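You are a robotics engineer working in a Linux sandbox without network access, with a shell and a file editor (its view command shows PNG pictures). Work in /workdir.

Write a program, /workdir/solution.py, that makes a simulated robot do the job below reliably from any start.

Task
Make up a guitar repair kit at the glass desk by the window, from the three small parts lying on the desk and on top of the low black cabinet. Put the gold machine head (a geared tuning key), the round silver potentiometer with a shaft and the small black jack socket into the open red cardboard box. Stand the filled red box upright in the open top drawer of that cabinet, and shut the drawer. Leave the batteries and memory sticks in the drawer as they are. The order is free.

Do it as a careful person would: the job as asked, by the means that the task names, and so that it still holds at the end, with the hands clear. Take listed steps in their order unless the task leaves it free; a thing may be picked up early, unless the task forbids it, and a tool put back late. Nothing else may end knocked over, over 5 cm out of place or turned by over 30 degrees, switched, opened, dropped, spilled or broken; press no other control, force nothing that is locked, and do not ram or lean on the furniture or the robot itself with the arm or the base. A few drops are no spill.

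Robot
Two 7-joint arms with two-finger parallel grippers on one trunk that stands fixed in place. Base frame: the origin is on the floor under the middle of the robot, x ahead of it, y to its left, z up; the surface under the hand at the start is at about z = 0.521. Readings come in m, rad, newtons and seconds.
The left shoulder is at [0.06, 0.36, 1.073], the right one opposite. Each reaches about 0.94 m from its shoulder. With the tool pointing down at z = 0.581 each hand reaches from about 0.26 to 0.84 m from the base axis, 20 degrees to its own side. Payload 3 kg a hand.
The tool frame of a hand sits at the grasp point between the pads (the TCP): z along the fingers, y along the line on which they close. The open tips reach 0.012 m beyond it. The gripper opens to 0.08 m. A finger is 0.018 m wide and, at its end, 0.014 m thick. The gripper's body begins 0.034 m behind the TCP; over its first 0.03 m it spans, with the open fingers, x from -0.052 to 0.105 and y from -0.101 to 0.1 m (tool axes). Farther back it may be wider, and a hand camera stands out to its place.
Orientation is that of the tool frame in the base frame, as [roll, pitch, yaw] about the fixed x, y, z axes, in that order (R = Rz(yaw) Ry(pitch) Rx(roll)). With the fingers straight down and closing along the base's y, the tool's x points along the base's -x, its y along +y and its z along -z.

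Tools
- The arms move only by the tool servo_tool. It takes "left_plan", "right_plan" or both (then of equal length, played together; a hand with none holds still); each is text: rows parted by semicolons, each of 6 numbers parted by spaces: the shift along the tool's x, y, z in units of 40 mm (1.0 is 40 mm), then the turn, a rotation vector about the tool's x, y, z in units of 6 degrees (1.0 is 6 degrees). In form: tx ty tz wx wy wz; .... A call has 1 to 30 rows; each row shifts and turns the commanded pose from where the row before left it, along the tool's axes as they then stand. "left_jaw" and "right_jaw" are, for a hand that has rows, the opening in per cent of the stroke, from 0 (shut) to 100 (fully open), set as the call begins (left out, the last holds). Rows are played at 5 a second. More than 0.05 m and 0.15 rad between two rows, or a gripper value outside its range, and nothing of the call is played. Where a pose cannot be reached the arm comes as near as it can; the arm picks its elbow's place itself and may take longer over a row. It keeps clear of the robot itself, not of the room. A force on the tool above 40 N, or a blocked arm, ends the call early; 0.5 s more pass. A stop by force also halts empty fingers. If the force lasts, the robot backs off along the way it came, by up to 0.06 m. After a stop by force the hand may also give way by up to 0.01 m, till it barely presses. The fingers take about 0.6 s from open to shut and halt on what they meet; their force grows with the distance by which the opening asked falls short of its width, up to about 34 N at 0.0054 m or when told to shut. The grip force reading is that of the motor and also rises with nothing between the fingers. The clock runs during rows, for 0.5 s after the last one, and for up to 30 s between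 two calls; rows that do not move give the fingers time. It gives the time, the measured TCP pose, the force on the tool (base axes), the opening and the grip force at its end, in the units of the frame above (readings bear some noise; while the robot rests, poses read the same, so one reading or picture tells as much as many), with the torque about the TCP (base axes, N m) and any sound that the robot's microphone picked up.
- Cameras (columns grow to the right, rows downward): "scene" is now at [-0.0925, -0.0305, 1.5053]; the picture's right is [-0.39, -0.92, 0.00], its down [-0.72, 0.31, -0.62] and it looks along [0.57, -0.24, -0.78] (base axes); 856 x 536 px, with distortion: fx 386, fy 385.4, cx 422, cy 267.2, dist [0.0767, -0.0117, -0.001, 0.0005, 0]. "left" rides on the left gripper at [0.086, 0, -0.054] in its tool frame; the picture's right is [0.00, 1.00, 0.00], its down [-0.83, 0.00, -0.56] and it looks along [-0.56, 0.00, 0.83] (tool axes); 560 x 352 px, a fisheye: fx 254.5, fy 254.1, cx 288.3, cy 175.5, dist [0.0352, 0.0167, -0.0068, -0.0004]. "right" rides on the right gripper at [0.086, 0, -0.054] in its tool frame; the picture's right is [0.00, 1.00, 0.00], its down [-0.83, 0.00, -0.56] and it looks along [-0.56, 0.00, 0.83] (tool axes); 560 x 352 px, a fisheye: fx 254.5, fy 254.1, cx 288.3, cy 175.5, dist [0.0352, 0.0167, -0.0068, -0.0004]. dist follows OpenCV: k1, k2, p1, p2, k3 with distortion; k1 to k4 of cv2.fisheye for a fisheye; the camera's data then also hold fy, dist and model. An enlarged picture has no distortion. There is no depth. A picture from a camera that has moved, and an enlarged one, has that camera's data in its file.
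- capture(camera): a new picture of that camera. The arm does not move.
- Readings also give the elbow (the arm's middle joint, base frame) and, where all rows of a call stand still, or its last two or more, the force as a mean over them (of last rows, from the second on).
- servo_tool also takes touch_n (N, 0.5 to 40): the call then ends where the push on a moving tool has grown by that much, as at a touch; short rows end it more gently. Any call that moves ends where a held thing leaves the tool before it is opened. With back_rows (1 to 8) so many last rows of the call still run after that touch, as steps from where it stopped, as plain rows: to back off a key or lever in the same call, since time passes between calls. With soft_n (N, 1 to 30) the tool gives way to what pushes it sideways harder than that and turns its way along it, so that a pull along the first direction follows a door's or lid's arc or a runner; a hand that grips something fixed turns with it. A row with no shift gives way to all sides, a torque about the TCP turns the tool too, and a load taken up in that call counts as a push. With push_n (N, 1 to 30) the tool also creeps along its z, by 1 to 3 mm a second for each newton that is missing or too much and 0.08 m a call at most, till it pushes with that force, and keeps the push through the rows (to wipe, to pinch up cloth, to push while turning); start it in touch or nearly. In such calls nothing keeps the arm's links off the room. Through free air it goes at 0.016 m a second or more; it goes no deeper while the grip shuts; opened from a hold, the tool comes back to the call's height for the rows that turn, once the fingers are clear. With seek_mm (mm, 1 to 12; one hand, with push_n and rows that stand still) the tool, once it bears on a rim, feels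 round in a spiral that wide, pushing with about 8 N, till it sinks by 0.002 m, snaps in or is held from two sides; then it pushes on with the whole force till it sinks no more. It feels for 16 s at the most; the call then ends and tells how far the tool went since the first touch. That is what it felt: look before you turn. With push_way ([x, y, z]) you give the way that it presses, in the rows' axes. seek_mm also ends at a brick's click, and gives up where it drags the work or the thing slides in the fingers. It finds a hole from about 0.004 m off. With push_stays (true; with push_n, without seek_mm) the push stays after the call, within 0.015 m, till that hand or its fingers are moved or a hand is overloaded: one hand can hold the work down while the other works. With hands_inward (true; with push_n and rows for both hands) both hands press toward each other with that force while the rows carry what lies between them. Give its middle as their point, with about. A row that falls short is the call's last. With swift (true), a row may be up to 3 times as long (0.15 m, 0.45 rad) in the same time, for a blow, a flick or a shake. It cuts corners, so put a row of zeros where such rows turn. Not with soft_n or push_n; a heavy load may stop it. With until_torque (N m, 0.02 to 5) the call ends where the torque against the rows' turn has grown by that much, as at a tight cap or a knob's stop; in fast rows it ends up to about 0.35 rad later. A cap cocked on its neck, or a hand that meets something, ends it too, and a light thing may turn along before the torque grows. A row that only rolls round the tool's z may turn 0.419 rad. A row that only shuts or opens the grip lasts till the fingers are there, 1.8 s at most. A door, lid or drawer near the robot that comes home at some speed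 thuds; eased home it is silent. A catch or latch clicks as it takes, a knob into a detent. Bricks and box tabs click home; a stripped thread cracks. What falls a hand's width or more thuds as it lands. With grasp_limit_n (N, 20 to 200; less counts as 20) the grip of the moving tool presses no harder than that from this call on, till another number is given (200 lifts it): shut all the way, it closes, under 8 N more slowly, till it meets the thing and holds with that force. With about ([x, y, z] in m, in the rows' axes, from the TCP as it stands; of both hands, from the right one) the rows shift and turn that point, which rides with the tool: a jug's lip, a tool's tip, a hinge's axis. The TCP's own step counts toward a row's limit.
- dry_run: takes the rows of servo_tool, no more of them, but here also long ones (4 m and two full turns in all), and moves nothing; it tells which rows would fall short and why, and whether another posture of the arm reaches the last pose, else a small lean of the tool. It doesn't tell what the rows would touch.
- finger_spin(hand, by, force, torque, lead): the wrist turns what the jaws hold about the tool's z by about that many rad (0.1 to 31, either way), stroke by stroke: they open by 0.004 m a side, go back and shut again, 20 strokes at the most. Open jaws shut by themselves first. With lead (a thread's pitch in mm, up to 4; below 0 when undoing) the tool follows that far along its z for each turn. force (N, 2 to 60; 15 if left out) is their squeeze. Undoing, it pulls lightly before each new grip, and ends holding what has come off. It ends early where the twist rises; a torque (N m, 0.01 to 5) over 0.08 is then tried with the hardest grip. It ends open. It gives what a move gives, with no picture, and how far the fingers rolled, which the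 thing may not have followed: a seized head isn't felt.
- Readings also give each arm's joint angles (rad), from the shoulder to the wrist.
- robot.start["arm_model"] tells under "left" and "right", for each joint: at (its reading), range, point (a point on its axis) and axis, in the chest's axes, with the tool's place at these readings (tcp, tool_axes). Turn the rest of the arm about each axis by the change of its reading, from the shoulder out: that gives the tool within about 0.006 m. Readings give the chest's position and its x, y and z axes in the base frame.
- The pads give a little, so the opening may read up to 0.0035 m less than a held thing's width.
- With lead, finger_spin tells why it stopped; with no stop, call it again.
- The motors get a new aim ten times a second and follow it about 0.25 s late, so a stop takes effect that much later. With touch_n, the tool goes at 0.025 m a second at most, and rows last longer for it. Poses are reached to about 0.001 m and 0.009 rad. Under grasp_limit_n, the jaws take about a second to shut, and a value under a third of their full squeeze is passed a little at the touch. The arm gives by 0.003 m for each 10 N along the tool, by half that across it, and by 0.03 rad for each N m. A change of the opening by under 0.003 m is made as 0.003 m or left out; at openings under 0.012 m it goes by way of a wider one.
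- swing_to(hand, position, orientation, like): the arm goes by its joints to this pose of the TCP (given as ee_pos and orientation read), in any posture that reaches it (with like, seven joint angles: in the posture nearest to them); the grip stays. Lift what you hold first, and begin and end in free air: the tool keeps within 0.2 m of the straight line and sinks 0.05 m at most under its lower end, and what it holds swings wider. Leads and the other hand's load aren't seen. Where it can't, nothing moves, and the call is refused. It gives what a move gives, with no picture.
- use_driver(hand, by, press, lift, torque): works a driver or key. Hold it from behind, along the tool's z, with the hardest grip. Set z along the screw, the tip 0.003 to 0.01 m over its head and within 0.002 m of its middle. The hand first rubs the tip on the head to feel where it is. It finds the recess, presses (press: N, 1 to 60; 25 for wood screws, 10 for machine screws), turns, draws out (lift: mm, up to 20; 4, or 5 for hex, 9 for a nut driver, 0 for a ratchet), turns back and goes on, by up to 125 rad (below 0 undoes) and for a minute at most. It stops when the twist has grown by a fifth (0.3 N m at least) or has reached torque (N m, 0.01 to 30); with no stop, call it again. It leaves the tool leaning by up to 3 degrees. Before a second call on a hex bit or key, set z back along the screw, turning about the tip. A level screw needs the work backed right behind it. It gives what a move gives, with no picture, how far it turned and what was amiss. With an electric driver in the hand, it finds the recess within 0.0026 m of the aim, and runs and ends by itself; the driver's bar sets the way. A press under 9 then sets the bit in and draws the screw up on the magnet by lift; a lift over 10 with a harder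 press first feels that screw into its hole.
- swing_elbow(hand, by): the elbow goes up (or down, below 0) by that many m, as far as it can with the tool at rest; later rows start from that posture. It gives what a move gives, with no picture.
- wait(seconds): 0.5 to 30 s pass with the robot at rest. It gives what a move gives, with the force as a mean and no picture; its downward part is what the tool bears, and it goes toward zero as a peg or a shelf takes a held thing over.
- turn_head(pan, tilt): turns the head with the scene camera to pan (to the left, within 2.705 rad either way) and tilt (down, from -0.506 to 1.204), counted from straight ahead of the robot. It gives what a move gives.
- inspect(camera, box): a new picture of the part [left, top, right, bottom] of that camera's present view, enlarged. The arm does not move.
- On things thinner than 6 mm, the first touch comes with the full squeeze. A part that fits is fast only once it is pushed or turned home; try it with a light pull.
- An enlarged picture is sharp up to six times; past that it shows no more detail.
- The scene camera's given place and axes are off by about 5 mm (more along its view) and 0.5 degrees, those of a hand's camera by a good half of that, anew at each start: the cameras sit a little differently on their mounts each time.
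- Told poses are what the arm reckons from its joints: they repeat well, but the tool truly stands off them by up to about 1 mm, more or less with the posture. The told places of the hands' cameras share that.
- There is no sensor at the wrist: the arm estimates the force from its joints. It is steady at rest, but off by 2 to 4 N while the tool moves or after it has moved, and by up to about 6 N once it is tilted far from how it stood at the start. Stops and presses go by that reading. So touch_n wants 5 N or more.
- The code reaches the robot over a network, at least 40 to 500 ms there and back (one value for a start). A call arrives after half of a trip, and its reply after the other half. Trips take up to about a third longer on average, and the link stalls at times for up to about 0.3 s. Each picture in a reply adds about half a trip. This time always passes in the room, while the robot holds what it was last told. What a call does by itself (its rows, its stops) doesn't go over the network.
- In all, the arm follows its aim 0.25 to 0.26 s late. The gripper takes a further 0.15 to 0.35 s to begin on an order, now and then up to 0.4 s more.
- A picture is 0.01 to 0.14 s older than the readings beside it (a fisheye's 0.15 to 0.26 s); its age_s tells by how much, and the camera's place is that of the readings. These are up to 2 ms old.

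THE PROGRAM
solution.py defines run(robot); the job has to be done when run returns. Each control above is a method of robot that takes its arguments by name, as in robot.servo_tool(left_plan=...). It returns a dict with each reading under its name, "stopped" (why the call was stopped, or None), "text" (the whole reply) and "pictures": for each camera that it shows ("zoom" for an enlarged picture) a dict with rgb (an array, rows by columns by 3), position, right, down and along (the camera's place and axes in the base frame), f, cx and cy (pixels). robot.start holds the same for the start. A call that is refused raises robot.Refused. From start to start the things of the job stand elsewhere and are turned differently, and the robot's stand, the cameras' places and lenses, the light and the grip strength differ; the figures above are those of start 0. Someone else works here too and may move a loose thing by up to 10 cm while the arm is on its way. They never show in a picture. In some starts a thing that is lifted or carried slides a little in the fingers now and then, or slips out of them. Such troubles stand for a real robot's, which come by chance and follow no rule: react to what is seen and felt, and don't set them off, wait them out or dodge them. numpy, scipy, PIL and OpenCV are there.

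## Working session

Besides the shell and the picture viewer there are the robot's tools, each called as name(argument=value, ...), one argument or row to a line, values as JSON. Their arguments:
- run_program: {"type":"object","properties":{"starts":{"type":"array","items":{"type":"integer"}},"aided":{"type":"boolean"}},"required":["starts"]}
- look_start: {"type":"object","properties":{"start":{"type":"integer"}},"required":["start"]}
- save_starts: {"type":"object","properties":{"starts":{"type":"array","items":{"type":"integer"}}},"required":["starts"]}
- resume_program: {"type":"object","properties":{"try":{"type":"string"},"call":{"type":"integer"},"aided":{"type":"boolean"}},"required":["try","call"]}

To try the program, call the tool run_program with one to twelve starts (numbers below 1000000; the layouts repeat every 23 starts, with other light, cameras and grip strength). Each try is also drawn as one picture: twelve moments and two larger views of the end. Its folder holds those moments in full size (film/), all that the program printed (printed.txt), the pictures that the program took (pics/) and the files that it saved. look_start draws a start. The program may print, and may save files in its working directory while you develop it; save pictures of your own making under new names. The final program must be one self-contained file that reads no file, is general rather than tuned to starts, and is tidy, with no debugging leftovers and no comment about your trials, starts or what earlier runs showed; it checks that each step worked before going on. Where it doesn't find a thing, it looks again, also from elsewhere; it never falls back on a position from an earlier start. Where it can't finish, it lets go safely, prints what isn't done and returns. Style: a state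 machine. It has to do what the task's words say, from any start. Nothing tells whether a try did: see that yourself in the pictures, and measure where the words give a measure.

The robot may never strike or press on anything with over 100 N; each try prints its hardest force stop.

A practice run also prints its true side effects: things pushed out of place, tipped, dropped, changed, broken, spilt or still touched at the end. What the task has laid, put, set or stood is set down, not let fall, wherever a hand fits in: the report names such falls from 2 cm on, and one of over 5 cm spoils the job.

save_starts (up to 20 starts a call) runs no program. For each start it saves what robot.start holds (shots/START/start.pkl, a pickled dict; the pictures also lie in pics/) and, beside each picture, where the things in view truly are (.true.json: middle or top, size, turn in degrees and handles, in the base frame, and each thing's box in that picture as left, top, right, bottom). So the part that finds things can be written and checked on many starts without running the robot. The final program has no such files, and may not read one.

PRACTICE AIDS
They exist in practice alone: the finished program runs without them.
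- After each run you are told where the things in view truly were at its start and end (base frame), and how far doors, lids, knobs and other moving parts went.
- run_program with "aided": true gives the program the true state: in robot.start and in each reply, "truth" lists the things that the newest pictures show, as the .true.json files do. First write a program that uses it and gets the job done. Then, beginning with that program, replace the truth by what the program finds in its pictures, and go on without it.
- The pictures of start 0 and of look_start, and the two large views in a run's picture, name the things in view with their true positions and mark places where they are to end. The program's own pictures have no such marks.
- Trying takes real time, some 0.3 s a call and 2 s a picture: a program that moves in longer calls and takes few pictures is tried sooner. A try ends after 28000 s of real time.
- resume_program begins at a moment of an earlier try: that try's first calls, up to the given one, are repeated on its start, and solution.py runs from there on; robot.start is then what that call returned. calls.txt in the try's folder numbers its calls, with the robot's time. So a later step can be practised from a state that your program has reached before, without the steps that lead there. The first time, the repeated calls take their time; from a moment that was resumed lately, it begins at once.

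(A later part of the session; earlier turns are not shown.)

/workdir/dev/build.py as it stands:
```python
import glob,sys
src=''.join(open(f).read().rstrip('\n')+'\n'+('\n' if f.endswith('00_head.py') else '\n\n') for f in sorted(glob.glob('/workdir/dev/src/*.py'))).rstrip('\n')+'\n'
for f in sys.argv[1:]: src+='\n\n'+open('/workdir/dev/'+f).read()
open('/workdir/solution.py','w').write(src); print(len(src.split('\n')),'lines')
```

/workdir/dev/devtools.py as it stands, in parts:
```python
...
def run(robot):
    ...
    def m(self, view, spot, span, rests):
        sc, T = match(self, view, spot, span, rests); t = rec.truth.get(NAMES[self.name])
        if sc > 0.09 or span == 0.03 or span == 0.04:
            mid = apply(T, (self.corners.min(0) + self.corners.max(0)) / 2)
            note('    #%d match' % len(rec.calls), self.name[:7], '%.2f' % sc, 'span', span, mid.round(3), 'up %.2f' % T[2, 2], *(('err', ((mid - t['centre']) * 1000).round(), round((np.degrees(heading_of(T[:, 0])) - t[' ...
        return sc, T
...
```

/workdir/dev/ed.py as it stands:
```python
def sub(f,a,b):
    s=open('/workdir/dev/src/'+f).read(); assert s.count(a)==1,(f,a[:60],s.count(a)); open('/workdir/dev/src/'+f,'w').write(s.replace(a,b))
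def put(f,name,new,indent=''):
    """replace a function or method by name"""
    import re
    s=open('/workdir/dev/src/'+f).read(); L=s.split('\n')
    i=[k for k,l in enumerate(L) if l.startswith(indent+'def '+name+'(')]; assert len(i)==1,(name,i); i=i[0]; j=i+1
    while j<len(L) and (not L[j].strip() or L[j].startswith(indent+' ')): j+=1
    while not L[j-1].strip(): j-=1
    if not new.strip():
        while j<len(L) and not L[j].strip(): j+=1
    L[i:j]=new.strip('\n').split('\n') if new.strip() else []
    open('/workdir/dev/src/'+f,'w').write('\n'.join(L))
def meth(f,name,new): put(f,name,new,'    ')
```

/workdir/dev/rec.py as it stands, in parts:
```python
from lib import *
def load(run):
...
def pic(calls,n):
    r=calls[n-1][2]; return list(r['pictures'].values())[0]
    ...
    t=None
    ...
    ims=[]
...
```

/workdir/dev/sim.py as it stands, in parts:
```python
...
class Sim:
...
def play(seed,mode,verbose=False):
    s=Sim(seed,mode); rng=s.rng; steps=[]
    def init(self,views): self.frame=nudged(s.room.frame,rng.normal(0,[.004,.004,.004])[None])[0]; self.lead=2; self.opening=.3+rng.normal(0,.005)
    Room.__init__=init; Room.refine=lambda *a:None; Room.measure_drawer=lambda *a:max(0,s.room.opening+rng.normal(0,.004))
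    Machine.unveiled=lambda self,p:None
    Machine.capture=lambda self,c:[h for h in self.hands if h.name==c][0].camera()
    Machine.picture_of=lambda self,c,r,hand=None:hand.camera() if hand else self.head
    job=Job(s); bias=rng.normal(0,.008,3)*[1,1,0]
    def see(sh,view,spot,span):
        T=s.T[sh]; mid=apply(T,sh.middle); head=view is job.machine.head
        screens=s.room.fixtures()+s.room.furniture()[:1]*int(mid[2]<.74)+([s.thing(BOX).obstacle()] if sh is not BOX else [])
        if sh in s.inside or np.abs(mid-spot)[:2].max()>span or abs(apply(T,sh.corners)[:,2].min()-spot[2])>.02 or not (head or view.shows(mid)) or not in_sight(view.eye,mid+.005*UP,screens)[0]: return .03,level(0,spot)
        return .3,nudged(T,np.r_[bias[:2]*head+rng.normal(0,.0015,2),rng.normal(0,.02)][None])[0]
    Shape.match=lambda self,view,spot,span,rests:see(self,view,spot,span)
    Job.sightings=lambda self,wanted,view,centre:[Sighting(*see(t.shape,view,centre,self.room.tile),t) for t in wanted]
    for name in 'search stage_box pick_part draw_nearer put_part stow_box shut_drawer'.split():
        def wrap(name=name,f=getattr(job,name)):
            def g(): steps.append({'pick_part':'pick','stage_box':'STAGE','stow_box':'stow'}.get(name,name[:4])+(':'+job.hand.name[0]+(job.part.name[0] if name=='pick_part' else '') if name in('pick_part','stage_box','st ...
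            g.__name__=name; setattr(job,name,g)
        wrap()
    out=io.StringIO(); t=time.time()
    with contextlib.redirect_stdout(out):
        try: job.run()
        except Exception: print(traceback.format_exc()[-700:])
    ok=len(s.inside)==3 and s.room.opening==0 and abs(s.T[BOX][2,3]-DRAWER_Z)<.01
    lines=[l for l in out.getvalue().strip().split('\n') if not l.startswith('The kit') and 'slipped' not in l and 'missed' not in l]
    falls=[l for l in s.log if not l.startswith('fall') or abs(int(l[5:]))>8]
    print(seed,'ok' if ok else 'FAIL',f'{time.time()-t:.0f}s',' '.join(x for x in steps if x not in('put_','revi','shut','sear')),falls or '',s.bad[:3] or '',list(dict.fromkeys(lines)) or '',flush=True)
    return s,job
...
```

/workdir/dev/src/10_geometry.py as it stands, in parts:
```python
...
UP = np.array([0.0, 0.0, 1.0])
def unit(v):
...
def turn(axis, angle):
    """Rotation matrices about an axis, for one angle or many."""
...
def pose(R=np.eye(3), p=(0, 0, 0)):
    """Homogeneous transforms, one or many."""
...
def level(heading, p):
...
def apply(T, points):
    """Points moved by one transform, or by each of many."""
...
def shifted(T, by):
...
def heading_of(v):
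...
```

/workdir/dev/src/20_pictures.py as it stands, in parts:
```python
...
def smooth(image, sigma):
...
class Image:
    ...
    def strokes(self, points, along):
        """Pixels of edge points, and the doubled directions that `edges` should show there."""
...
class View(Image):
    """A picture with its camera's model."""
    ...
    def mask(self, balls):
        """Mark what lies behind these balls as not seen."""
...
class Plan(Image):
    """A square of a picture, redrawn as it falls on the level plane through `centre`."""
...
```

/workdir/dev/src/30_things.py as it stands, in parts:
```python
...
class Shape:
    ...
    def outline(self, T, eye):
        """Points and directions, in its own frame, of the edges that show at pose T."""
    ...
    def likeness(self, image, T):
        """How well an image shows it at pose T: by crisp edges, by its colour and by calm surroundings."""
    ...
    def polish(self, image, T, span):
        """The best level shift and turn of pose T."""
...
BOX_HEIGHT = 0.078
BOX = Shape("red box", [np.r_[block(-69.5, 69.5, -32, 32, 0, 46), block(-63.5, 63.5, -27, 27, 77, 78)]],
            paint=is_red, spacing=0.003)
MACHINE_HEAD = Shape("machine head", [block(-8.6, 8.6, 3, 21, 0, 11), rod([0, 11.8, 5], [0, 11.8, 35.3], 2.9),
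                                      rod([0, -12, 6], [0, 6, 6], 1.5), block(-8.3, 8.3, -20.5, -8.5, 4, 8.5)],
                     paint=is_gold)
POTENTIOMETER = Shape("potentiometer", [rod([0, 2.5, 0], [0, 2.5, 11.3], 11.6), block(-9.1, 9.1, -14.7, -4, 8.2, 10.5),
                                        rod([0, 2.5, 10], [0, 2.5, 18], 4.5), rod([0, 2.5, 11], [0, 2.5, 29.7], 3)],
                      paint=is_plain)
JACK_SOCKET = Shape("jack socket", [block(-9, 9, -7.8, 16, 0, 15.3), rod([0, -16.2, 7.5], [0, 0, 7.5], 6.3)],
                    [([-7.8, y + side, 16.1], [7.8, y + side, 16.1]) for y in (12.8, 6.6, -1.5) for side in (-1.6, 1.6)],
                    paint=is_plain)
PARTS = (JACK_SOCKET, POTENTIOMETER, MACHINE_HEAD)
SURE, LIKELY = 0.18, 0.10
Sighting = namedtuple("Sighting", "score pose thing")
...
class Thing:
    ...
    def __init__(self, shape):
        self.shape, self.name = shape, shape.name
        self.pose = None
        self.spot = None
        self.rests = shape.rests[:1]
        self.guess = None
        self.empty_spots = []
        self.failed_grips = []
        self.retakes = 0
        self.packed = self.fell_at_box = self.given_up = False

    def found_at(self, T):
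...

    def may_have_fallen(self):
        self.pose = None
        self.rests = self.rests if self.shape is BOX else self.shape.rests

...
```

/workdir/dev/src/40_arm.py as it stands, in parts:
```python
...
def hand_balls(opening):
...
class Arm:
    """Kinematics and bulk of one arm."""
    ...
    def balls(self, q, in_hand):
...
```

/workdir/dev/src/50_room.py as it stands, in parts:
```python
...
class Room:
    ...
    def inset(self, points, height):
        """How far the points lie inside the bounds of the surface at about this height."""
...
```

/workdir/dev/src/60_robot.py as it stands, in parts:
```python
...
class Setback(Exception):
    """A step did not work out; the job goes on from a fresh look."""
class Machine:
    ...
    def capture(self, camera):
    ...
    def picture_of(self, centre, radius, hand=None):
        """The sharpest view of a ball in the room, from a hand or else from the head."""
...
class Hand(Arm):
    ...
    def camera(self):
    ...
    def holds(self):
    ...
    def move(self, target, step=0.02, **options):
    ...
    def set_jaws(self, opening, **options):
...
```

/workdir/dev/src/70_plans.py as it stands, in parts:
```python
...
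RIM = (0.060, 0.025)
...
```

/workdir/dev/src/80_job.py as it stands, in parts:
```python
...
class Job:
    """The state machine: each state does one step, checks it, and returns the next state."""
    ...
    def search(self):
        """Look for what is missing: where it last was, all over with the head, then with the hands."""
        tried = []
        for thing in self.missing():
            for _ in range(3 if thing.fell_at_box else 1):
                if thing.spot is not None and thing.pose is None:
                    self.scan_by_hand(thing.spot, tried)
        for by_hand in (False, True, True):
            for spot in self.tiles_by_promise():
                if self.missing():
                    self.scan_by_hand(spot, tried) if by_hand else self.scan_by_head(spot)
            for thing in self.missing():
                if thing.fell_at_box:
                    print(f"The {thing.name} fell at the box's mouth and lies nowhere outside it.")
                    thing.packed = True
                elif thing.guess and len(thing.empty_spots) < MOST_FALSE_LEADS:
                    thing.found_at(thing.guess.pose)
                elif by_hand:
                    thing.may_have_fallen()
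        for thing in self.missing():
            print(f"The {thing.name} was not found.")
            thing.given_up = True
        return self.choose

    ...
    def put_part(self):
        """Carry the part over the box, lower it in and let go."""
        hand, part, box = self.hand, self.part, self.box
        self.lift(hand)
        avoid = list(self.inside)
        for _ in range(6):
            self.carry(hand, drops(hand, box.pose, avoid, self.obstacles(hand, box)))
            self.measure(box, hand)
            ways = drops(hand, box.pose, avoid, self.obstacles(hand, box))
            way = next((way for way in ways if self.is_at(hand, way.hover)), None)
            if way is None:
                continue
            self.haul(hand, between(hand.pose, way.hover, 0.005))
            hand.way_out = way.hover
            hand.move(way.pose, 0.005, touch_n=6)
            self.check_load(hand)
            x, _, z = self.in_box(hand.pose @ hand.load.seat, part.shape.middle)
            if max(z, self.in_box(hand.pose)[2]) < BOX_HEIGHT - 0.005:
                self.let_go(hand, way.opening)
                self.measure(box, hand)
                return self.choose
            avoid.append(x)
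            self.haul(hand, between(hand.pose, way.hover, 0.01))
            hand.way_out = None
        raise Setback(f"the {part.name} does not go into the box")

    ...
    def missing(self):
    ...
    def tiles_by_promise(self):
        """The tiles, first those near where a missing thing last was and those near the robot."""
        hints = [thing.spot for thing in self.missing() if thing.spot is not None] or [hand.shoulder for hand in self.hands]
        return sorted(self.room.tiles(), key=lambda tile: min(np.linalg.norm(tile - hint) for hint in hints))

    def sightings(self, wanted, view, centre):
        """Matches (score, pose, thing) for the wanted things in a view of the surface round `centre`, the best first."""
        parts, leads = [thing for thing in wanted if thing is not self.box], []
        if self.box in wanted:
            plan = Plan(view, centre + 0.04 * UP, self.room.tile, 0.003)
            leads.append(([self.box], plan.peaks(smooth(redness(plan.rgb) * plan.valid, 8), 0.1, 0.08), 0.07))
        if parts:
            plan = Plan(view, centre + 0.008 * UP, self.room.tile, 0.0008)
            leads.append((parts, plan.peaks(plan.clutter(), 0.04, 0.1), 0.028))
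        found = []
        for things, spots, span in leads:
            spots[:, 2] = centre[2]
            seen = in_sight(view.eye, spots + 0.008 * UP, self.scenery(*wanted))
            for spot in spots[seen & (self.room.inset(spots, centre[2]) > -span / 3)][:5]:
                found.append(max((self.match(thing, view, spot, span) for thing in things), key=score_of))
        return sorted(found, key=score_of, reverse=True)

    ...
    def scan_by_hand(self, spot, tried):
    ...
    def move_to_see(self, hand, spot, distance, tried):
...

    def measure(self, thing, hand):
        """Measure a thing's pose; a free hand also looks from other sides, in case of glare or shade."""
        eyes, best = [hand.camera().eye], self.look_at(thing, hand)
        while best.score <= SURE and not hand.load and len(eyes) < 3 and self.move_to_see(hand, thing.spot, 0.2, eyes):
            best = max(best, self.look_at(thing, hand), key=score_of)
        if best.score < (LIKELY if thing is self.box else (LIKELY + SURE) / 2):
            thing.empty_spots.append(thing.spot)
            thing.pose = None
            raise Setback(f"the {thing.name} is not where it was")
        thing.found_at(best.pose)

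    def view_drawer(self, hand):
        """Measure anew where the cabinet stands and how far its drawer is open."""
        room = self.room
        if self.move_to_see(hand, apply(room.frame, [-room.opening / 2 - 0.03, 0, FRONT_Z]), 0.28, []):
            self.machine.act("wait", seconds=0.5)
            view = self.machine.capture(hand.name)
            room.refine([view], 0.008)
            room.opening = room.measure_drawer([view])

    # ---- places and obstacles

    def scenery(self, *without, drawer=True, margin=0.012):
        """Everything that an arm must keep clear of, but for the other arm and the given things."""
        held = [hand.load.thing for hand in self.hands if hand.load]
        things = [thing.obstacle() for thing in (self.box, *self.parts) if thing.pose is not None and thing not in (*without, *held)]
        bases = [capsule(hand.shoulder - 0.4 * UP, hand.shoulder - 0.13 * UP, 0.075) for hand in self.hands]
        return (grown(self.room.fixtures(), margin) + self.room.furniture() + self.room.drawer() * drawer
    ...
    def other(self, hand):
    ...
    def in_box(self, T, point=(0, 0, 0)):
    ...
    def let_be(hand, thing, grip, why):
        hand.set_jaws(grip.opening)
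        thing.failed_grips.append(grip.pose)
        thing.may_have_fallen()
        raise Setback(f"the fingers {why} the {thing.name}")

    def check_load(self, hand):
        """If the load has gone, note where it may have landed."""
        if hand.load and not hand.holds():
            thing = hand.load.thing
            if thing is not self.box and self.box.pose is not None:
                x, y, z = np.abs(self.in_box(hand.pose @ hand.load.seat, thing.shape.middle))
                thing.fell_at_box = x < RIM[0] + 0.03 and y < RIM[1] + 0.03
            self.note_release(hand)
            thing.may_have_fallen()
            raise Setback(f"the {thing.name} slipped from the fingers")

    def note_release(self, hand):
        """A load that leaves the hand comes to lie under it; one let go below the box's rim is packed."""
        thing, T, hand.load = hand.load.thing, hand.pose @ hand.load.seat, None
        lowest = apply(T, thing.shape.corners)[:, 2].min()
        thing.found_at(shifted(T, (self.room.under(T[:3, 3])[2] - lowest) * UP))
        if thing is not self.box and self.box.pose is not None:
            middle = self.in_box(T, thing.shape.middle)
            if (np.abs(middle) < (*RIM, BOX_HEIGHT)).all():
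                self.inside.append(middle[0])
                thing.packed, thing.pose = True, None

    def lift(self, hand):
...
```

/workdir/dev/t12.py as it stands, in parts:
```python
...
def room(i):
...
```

View /workdir/pics/m.png

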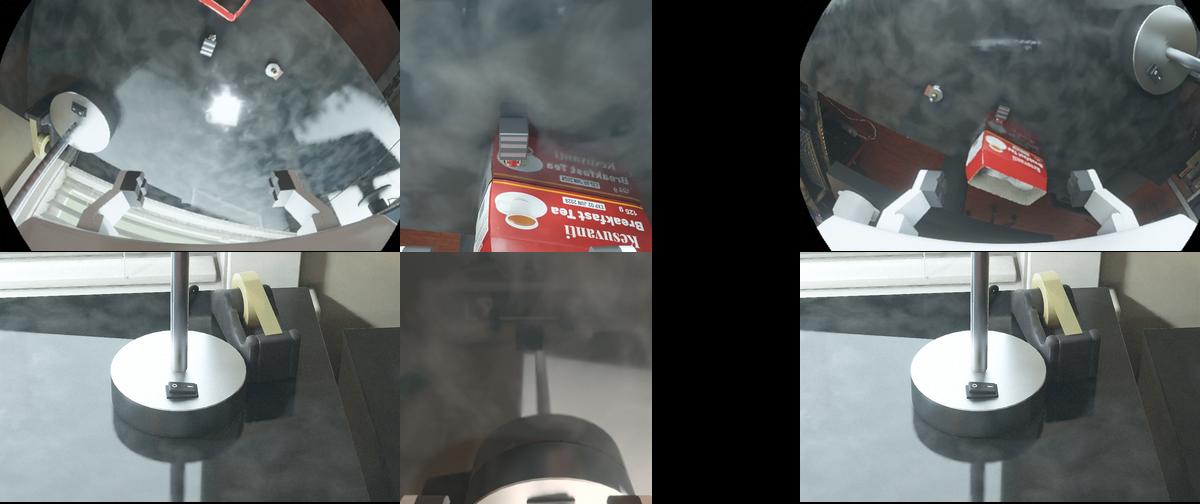

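```bash
cd /workdir/dev; export OMP_NUM_THREADS=1 OPENBLAS_NUM_THREADS=1; python - <<'E'
from ed import *
meth('30_things.py','match','''
    def plan_of(self, view, spot, span, cell):
        """The part of a view in which it shows if it lies within `span` of a spot."""
        centre = spot + UP * (BOX_HEIGHT if self is BOX else 0.01)
        slope = np.linalg.norm((view.eye - centre)[:2]) / max(view.eye[2] - centre[2], 0.03)
        return Plan(view, centre, span + self.radius * (1.2 + min(slope, 2.5)), cell * self.spacing)

    def guesses(self, view, spot, span, rests):
        """Rough poses near a spot that fit a view's edges: the best four, and the best for each way of lying."""
        rough = self.plan_of(view, spot, span, 0.8)
        edges, n = smooth(rough.edges, 1.5), round(span / rough.cell)
        shifts = np.lib.stride_tricks.sliding_window_view(np.pad(edges, ((n, n), (n, n), (0, 0))),
                                                          (2 * n + 1, 2 * n + 1), (0, 1))[..., ::2, ::2]
        headings, fits, poses = np.arange(0, np.pi if self is BOX else 2 * np.pi, 0.13), [], []
        for rest in rests:
            for T in level(headings, spot) @ rest:
                points, along = self.outline(T, view.eye)
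                uv, wanted = rough.strokes(apply(T, points), along @ T[:3, :3].T)
                u, v = np.clip(uv.round().astype(int), 0, 2 * rough.half).T
                scores = np.tensordot(np.float32(wanted), shifts[v, u], 2) / len(u)
                row, column = np.unravel_index(scores.argmax(), scores.shape)
                fits.append(scores[row, column])
                poses.append(shifted(T, rough.cell * np.array([2 * column - n, 2 * row - n, 0])))
        fits = np.reshape(fits, (len(rests), -1))
        best = {*np.argsort(-fits[0])[:4], *(fits.argmax(1) + len(headings) * np.arange(len(rests)))}
        return [poses[i] for i in best]

    def match(self, views, spot, span, rests):
        """The likeliest pose within `span` of a spot on a surface, with its mean score in the views."""
        plans, found = [self.plan_of(view, spot, span, 0.45) for view in views], []
        for guess in (T for view in views for T in self.guesses(view, spot, span, rests)):
            poses = [self.polish(plan, guess, 3 * self.spacing) for plan in plans]
            scores = [self.likeness(plan, T) for plan, T in zip(plans, poses)]
            prior = TUMBLED_PRIOR if len(rests) > 1 and guess[2, 2] < 0.99 else 1.0
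            found.append((prior * np.mean(scores), poses[np.argmax(scores)]))
        return max(found, key=lambda match: match[0])
''')
sub('30_things.py','the best four, and the best for each way of lying.','a few for the first way of lying, one for each other.')
sub('30_things.py',"SURE, LIKELY = 0.18, 0.10","SURE, LIKELY, TUMBLED_PRIOR = 0.18, 0.10, 0.8")
sub('30_things.py',"        self.spot = None\n","        self.spot = self.trace = None\n")
meth('30_things.py','may_have_fallen','''
    def confirmed_at(self, T):
        """It surely is here, and lies this way up."""
        self.found_at(T)
        self.trace, self.rests = self.spot, [max(self.shape.rests, key=lambda rest: rest[2, :3] @ T[2, :3])]

    def lose(self, tumbled):
        self.pose = None
        if tumbled and self.shape is not BOX:
            self.rests = self.shape.rests
''')
sub('80_job.py','''            for _ in range(3 if thing.fell_at_box else 1):
                if thing.spot is not None and thing.pose is None:
                    self.scan_by_hand(thing.spot, tried)
''','''            for look in range(3):
                if thing.trace is not None and thing.pose is None:
                    thing.lose(tumbled=look == 2)
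                    self.scan_by_hand(thing.trace, tried)
''')
sub('80_job.py','''                elif by_hand:
                    thing.may_have_fallen()''','''                else:
                    thing.lose(tumbled=by_hand)''')
sub('80_job.py',"hints = [thing.spot for thing in self.missing() if thing.spot is not None]","hints = [thing.trace for thing in self.missing() if thing.trace is not None]")
sub('80_job.py',"self.match(thing, view, spot, span) for thing in things","self.match(thing, [view], spot, span) for thing in things")
meth('80_job.py','match','''
    def match(self, thing, views, spot, span):
        """A thing's likeliest pose near a spot. It lies on a surface, seldom far from its trace, and hardly where it was not."""
        score, T = thing.shape.match(views, spot, span, thing.rests)
        doubts = sum(np.linalg.norm((T[:3, 3] - empty)[:2]) < 0.03 for empty in thing.empty_spots)
        doubts += 0.5 * (thing.trace is not None and np.linalg.norm((T[:3, 3] - thing.trace)[:2]) > 0.15)
        return Sighting(score * 0.7 ** doubts * (self.room.inset(T[:3, 3], spot[2]) > -0.008), T, thing)
''')
meth('80_job.py','look_at','''
    def close_up(self, thing, hand):
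        return self.machine.picture_of(thing.spot, thing.shape.radius + thing.leeway, hand)

    def look_at(self, thing, hand):
        """The best match for a thing at its place, or else a clear one round about."""
        here = self.match(thing, [self.close_up(thing, hand)], thing.spot, thing.leeway)
        if here.score > SURE:
            return here
        others = self.sightings([thing], self.machine.capture(hand.name), thing.spot)
        return next((other for other in others if other.score > SURE), here)
''')
meth('80_job.py','measure','''
    def measure(self, thing, hand):
        """Measure a thing's pose.

        In glare or shade a free hand looks again from other sides. A part that may lie any way up is judged
        from three sides together, as a mirror image in the glass can pass for it from one.
        """
        eyes = [hand.camera().eye]

        def from_elsewhere():
            return not hand.load and len(eyes) < 3 and self.move_to_see(hand, thing.spot, 0.2, eyes)

        if len(thing.rests) > 1:
            views = [self.close_up(thing, hand)]
            while from_elsewhere():
                views.append(self.close_up(thing, hand))
            best, least = self.match(thing, views, thing.spot, thing.leeway), LIKELY
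        else:
            best, least = self.look_at(thing, hand), LIKELY if thing is self.box else (LIKELY + SURE) / 2
            while best.score <= SURE and from_elsewhere():
                best = max(best, self.look_at(thing, hand), key=score_of)
        if best.score < least:
            thing.empty_spots.append(thing.spot)
            thing.lose(tumbled=False)
            raise Setback(f"the {thing.name} is not where it was")
        thing.confirmed_at(best.pose)
''')
sub('30_things.py',"        self.rests = shape.rests[:1]\n","        self.rests = shape.rests[:1]\n        self.leeway = 0.04 if shape is BOX else 0.03\n")
sub('80_job.py','''        thing.failed_grips.append(grip.pose)
        thing.may_have_fallen()
''','''        thing.lose(tumbled=bool(thing.failed_grips) or thing.pose[2, 2] < 0.99)
        thing.failed_grips.append(grip.pose)
''')
meth('80_job.py','check_load','''
    def check_load(self, hand):
        """If the load has gone, note where it may have landed."""
        if hand.load and not hand.holds():
            thing, T = hand.load.thing, hand.pose @ hand.load.seat
            if thing is not self.box and self.box.pose is not None:
                thing.fell_at_box = bool((np.abs(self.in_box(T, thing.shape.middle)[:2]) < np.add(RIM, 0.03)).all())
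            self.note_release(hand)
            thing.lose(tumbled=(T - thing.pose)[2, 3] > 0.035 or thing.fell_at_box if thing.pose is not None else False)
            raise Setback(f"the {thing.name} slipped from the fingers")
''')
sub('80_job.py',"""            self.note_release(hand)
            thing.lose(tumbled=(T - thing.pose)[2, 3] > 0.035 or thing.fell_at_box if thing.pose is not None else False)
""","""            self.note_release(hand)
            thing.lose(tumbled=apply(T, thing.shape.corners)[:, 2].min() > thing.spot[2] + 0.035)
""")
sub('80_job.py',"        thing.found_at(shifted(T, (self.room.under","        thing.confirmed_at(shifted(T, (self.room.under")
s=open('sim.py').read().replace("lambda self,view,spot,span,rests:see(self,view,spot,span)","lambda self,views,spot,span,rests:max((see(self,v,spot,span) for v in views),key=lambda x:x[0])"); open('sim.py','w').write(s)
s=open('devtools.py').read().replace("'span', span,","'span', span, 'v%d r%d' % (len(view), len(rests)),").replace("if sc > 0.09 or","if sc > 0.13 or"); open('devtools.py','w').write(s)
E
grep -n "may_have_fallen" src/*; cat > t32.py <<'E'
from rec import *
st,c=load('015_start38'); z=np.array([.675,.071,.75])
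def V(n): 
    r=[x[2] for x in c[:n] if 'left_joint angles' in x[2]][-1]
    return View(pic(c,n)).mask(np.vstack([Arm(h,st).balls(np.array(r[h+'_joint angles']),hand_balls(.08)) for h in ('left','right')]))
print([[round(r[2,2],2),round(r[2,3],4)] for r in JACK_SOCKET.rests],len(POTENTIOMETER.rests),len(MACHINE_HEAD.rests))
for ns,spot in (([57],z),([62],z),([72],z),([57,62,72],z),([81],[.783,-.095,.75]),([114],[.783,-.095,.75]),([81,114],[.783,-.095,.75])):
    for rests in (JACK_SOCKET.rests[:1],JACK_SOCKET.rests):
        t=time.time(); sc,T=JACK_SOCKET.match([V(n) for n in ns],np.array(spot),.03,rests); print(ns,len(rests),round(sc,2),T[:3,3].round(3),T[2,2].round(2),round(np.degrees(heading_of(T[:,0]))),round(time.time()-t,1))
E
python t32.py
```

```text
[[np.float64(1.0), np.float64(-0.0)], [np.float64(-1.0), np.float64(0.0153)], [np.float64(0.0), np.float64(0.009)], [np.float64(0.0), np.float64(0.009)], [np.float64(0.0), np.float64(0.016)], [np.float64(0.0), np.float64(0.0162)]] 17 6
[57] 1 0.29 [0.676 0.072 0.75 ] 1.0 -78 0.4
[57] 6 0.29 [0.676 0.072 0.75 ] 1.0 -78 1.4
[62] 1 0.17 [0.675 0.071 0.75 ] 1.0 -80 0.4
[62] 6 0.17 [0.675 0.071 0.75 ] 1.0 -80 1.2
[72] 1 0.2 [0.676 0.071 0.75 ] 1.0 -78 0.4
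[72] 6 0.2 [0.676 0.071 0.75 ] 1.0 -78 1.3
[57, 62, 72] 1 0.22 [0.676 0.072 0.75 ] 1.0 -78 2.2
[57, 62, 72] 6 0.22 [0.676 0.072 0.75 ] 1.0 -78 5.8
[81] 1 0.14 [ 0.788 -0.095  0.75 ] 1.0 -97 0.4
[81] 6 0.22 [ 0.773 -0.101  0.766] 0.0 176 1.2
[114] 1 0.13 [ 0.8   -0.092  0.75 ] 1.0 -175 0.4
[114] 6 0.22 [ 0.795 -0.086  0.766] 0.0 -6 1.2
[81, 114] 1 0.13 [ 0.788 -0.095  0.75 ] 1.0 -97 1.2
[81, 114] 6 0.21 [ 0.773 -0.101  0.766] 0.0 176 3.1
```

```bash
cd /workdir/dev; cat > drop.py <<'E'
_pp = Job.put_part
def put_part(self):
    hand, part = self.hand, self.part
    if getattr(part, 'dropped', 0) < 1:
        part.dropped = getattr(part, 'dropped', 0) + 1
        rng = np.random.default_rng(int(hand.pose[0, 3] * 1e4) % 1000)
        self.lift(hand)
        inward = unit((hand.shoulder - part.spot) * [1, 1, 0]) * 0.02
        T = shifted(hand.pose, 0.07 * UP + inward) @ pose(turn([*rng.normal(0, 1, 2), 0], 0.45))
        hand.move(T)
        hand.set_jaws(0.04); hand.set_jaws(0)
        self.check_load(hand)
    return _pp(self)
Job.put_part = put_part
E
python build.py drop.py devtools.py
```

```text
1790 lines
```

run_program(
  starts=[23,27,36,41],
  aided=true,
)

```text
start 23: the program ran to its end; ended at 733 s after 335 calls; force stops 0; side effects: none; picture: runs/016_start23/film.png
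truly, at the start (base frame, m): spare machine head middle [0.767, -0.546, 0.708], turned 86.0 degrees; tea box middle [0.699, -0.05, 0.789], turned -157.0 degrees; two hundred fifty k potentiometer middle [0.62, 0.28, 0.765], turned 68.0 degrees; jack socket middle [0.756, 0.09, 0.758], turned -72.0 degrees; vcab top [0.579, -0.488, 0.521], turned -90.0 degrees; vase cabinet top drawer middle [0.52, -0.488, 0.563], slid to 0.3 (shut 0.0, open 0.328); desk lamp arm middle [0.913, 0.039, 1.136], turned to -0.0 degrees (shut -25.0, open 20.0)
truly, at the end (base frame, m): spare machine head middle [0.844, -0.496, 0.544], turned 61.0 degrees; tea box middle [0.812, -0.484, 0.56], turned -180.0 degrees; vase cabinet top drawer middle [0.82, -0.488, 0.563], slid to -0.0 (shut 0.0, open 0.328)
truly, parts that move: vase cabinet top drawer slides from 0 (shut) to 328 (open) mm: 300 at the start, -0 to 300 on the way, -0 at the end; desk lamp arm turns from -25 (shut) to 20 (open) degrees: -0 at the start, -0 to -0 on the way, -0 at the end; desk lamp switch turns from -7 (shut) to 7 (open) degrees: 7 at the start, 7 to 7 on the way, 7 at the end; inner tower top drawer slides from 0 (shut) to 296 (open) mm: 0 at the start, 0 to 0 on the way, 0 at the end; outer tower top drawer slides from 0 (shut) to 296 (open) mm: 0 at the start, 0 to 0 on the way, 0 at the end; printer power button slides from 0 (shut) to 2 (open) mm: -0 at the start, -0 to -0 on the way, -0 at the end; vase cabinet middle drawer slides from 0 (shut) to 328 (open) mm: 0 at the start, 0 to 0 on the way, 0 at the end; vase cabinet lock turns from 0 (shut) to 90 (open) degrees: -0 at the start, -0 to -0 on the way, 0 at the end
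pick_part: the fingers missed the jack socket
put_part: the jack socket slipped from the fingers
put_part: the potentiometer slipped from the fingers
put_part: the left hand was held up with the potentiometer
put_part: the left hand was held up with the potentiometer
put_part: the left hand was held up with the potentiometer
put_part: the machine head slipped from the fingers
shut_drawer: the drawer is still about 0.054 m open
The kit is in the drawer and the drawer is shut.

start 27: the program ran to its end; ended at 559 s after 229 calls; force stops 0; side effects: none; picture: runs/016_start27/film.png
truly, at the start (base frame, m): spare machine head middle [0.779, -0.347, 0.708], turned -7.0 degrees; tea box middle [0.59, 0.207, 0.789], turned 155.0 degrees; two hundred fifty k potentiometer middle [0.774, 0.143, 0.765], turned 85.0 degrees; jack socket middle [0.697, 0.289, 0.758], turned -39.0 degrees; vcab top [0.579, -0.388, 0.521], turned -90.0 degrees; vase cabinet top drawer middle [0.52, -0.388, 0.563], slid to 0.3 (shut 0.0, open 0.328); desk lamp arm middle [0.913, 0.139, 1.136], turned to -0.0 degrees (shut -25.0, open 20.0)
truly, at the end (base frame, m): spare machine head middle [0.838, -0.386, 0.558], turned 104.0 degrees; tea box middle [0.818, -0.387, 0.56], turned -180.0 degrees; vase cabinet top drawer middle [0.82, -0.388, 0.563], slid to -0.0 (shut 0.0, open 0.328); printer power button middle [0.697, -0.78, 1.055], slid to -0.0 (shut 0.0, open 0.002)
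truly, parts that move: vase cabinet top drawer slides from 0 (shut) to 328 (open) mm: 300 at the start, -0 to 300 on the way, -0 at the end; desk lamp arm turns from -25 (shut) to 20 (open) degrees: -0 at the start, -0 to -0 on the way, -0 at the end; printer power button slides from 0 (shut) to 2 (open) mm: -0 at the start, -0 to -0 on the way, -0 at the end; desk lamp switch turns from -7 (shut) to 7 (open) degrees: 7 at the start, 7 to 7 on the way, 7 at the end; inner tower top drawer slides from 0 (shut) to 296 (open) mm: 0 at the start, 0 to 0 on the way, 0 at the end; outer tower top drawer slides from 0 (shut) to 296 (open) mm: 0 at the start, 0 to 0 on the way, 0 at the end; vase cabinet middle drawer slides from 0 (shut) to 328 (open) mm: 0 at the start, 0 to 0 on the way, 0 at the end; vase cabinet lock turns from 0 (shut) to 90 (open) degrees: 0 at the start, 0 to 0 on the way, 0 at the end
put_part: the jack socket slipped from the fingers
put_part: the potentiometer slipped from the fingers
put_part: the machine head slipped from the fingers
The kit is in the drawer and the drawer is shut.

start 36: the program ran to its end; ended at 457 s after 240 calls; force stops 0; side effects: none; picture: runs/016_start36/film.png
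truly, at the start (base frame, m): spare machine head middle [0.683, -0.416, 0.708], turned -70.0 degrees; tea box middle [0.722, -0.006, 0.789], turned -96.0 degrees; two hundred fifty k potentiometer middle [0.784, 0.227, 0.765], turned 95.0 degrees; jack socket middle [0.593, 0.271, 0.758], turned -112.0 degrees; vcab top [0.579, -0.388, 0.521], turned -90.0 degrees; vase cabinet top drawer middle [0.52, -0.388, 0.563], slid to 0.3 (shut 0.0, open 0.328); printer power button middle [0.697, -0.78, 1.055], slid to -0.0 (shut 0.0, open 0.002)
truly, at the end (base frame, m): spare machine head middle [0.778, -0.385, 0.558], turned -103.0 degrees; tea box middle [0.809, -0.386, 0.56], turned 180.0 degrees; vase cabinet top drawer middle [0.82, -0.388, 0.563], slid to -0.0 (shut 0.0, open 0.328); printer power button middle [0.697, -0.78, 1.055], slid to -0.0 (shut 0.0, open 0.002)
truly, parts that move: vase cabinet top drawer slides from 0 (shut) to 328 (open) mm: 300 at the start, -0 to 300 on the way, -0 at the end; printer power button slides from 0 (shut) to 2 (open) mm: -0 at the start, -0 to -0 on the way, -0 at the end; desk lamp switch turns from -7 (shut) to 7 (open) degrees: 7 at the start, 7 to 7 on the way, 7 at the end; inner tower top drawer slides from 0 (shut) to 296 (open) mm: 0 at the start, 0 to 0 on the way, 0 at the end; desk lamp arm turns from -25 (shut) to 20 (open) degrees: -0 at the start, -0 to -0 on the way, -0 at the end; outer tower top drawer slides from 0 (shut) to 296 (open) mm: 0 at the start, 0 to 0 on the way, 0 at the end; vase cabinet lock turns from 0 (shut) to 90 (open) degrees: -0 at the start, -0 to -0 on the way, 0 at the end; vase cabinet middle drawer slides from 0 (shut) to 328 (open) mm: 0 at the start, 0 to 0 on the way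, 0 at the end
put_part: the jack socket slipped from the fingers
put_part: the potentiometer slipped from the fingers
put_part: the machine head slipped from the fingers
put_part: the machine head slipped from the fingers
put_part: the machine head slipped from the fingers
The kit is in the drawer and the drawer is shut.

start 41: the program ran to its end; ended at 749 s after 340 calls; force stops 0; side effects: pot on the floor; picture: runs/016_start41/film.png
truly, at the start (base frame, m): spare machine head middle [0.759, -0.31, 0.708], turned 26.0 degrees; tea box middle [0.621, 0.053, 0.789], turned -4.0 degrees; two hundred fifty k potentiometer middle [0.597, 0.292, 0.765], turned -99.0 degrees; jack socket middle [0.729, 0.218, 0.758], turned -55.0 degrees; vcab top [0.579, -0.388, 0.521], turned -90.0 degrees; vase cabinet top drawer middle [0.52, -0.388, 0.563], slid to 0.3 (shut 0.0, open 0.328); desk lamp arm middle [0.913, 0.139, 1.136], turned to -0.0 degrees (shut -25.0, open 20.0); desk lamp switch middle [0.871, 0.014, 0.791], turned to 7.0 degrees (shut -7.0, open 7.0); desk lamp middle [0.913, 0.014, 0.933], turned 0.0 degrees
truly, at the end (base frame, m): spare machine head middle [0.82, -0.366, 0.542], turned 89.0 degrees; tea box middle [0.821, -0.386, 0.56], turned -1.0 degrees; two hundred fifty k potentiometer middle [0.674, 0.315, 0.015], turned 65.0 degrees; vase cabinet top drawer middle [0.82, -0.388, 0.563], slid to -0.0 (shut 0.0, open 0.328); printer power button middle [0.697, -0.78, 1.055], slid to -0.0 (shut 0.0, open 0.002)
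truly, parts that move: vase cabinet top drawer slides from 0 (shut) to 328 (open) mm: 300 at the start, -0 to 300 on the way, -0 at the end; desk lamp arm turns from -25 (shut) to 20 (open) degrees: -0 at the start, -0 to -0 on the way, -0 at the end; desk lamp switch turns from -7 (shut) to 7 (open) degrees: 7 at the start, 7 to 7 on the way, 7 at the end; printer power button slides from 0 (shut) to 2 (open) mm: -0 at the start, -0 to -0 on the way, -0 at the end; inner tower top drawer slides from 0 (shut) to 296 (open) mm: 0 at the start, 0 to 0 on the way, 0 at the end; outer tower top drawer slides from 0 (shut) to 296 (open) mm: 0 at the start, 0 to 0 on the way, 0 at the end; east blind slat six turns from -3 (shut) to 80 (open) degrees: 39 at the start, 39 to 39 on the way, 39 at the end; east blind slat seven turns from -3 (shut) to 80 (open) degrees: 39 at the start, 39 to 39 on the way, 39 at the end
put_part: the jack socket slipped from the fingers
put_part: the potentiometer slipped from the fingers
The potentiometer was not found.
put_part: the machine head slipped from the fingers
Not done: the potentiometer is not known to be in the box.
```

```bash
cd /workdir; ls; ls runs | tail -20; cd dev; ls; wc -l src/*
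```

```text
dev
mont.py
pics
reach.py
runs
shots
solution.py
start0
summ.py
011_start20
011_start5
011_start7
012_start20
013_start20
014_start20
015_start33
015_start34
015_start35
015_start36
015_start37
015_start38
015_start39
015_start40
015_start44
015_start45
016_start23
016_start27
016_start36
016_start41
base.py
build.py
cand0.pkl
cand1.pkl
collect.py
devtools.py
drop.py
ed.py
exp1.py
exp2.py
exp3.py
helper.py
lib.py
o.txt
o0.txt
o1.txt
rec.py
replay.py
room0.py
rows.pkl
shapes0.py
sim.py
simall.sh
src
state_010_start16_64.pkl
state_010_start19_73.pkl
state_010_start5_75.pkl
t1.py
t10.py
t11.py
t12.py
t13.py
t14.py
t15.py
t16.py
t17.py
t18.py
t19.py
t2.py
t20.py
t21.py
t22.py
t23.py
t24.py
t25.py
t26.py
t27.py
t28.py
t29.py
t3.py
t30.py
t31.py
t32.py
t4.py
t5.py
t6.py
t7.py
t8.py
t9.py
   20 src/00_head.py
  111 src/10_geometry.py
  147 src/20_pictures.py
  206 src/30_things.py
  197 src/40_arm.py
  128 src/50_room.py
  122 src/60_robot.py
  188 src/70_plans.py
  584 src/80_job.py
 1703 total
```

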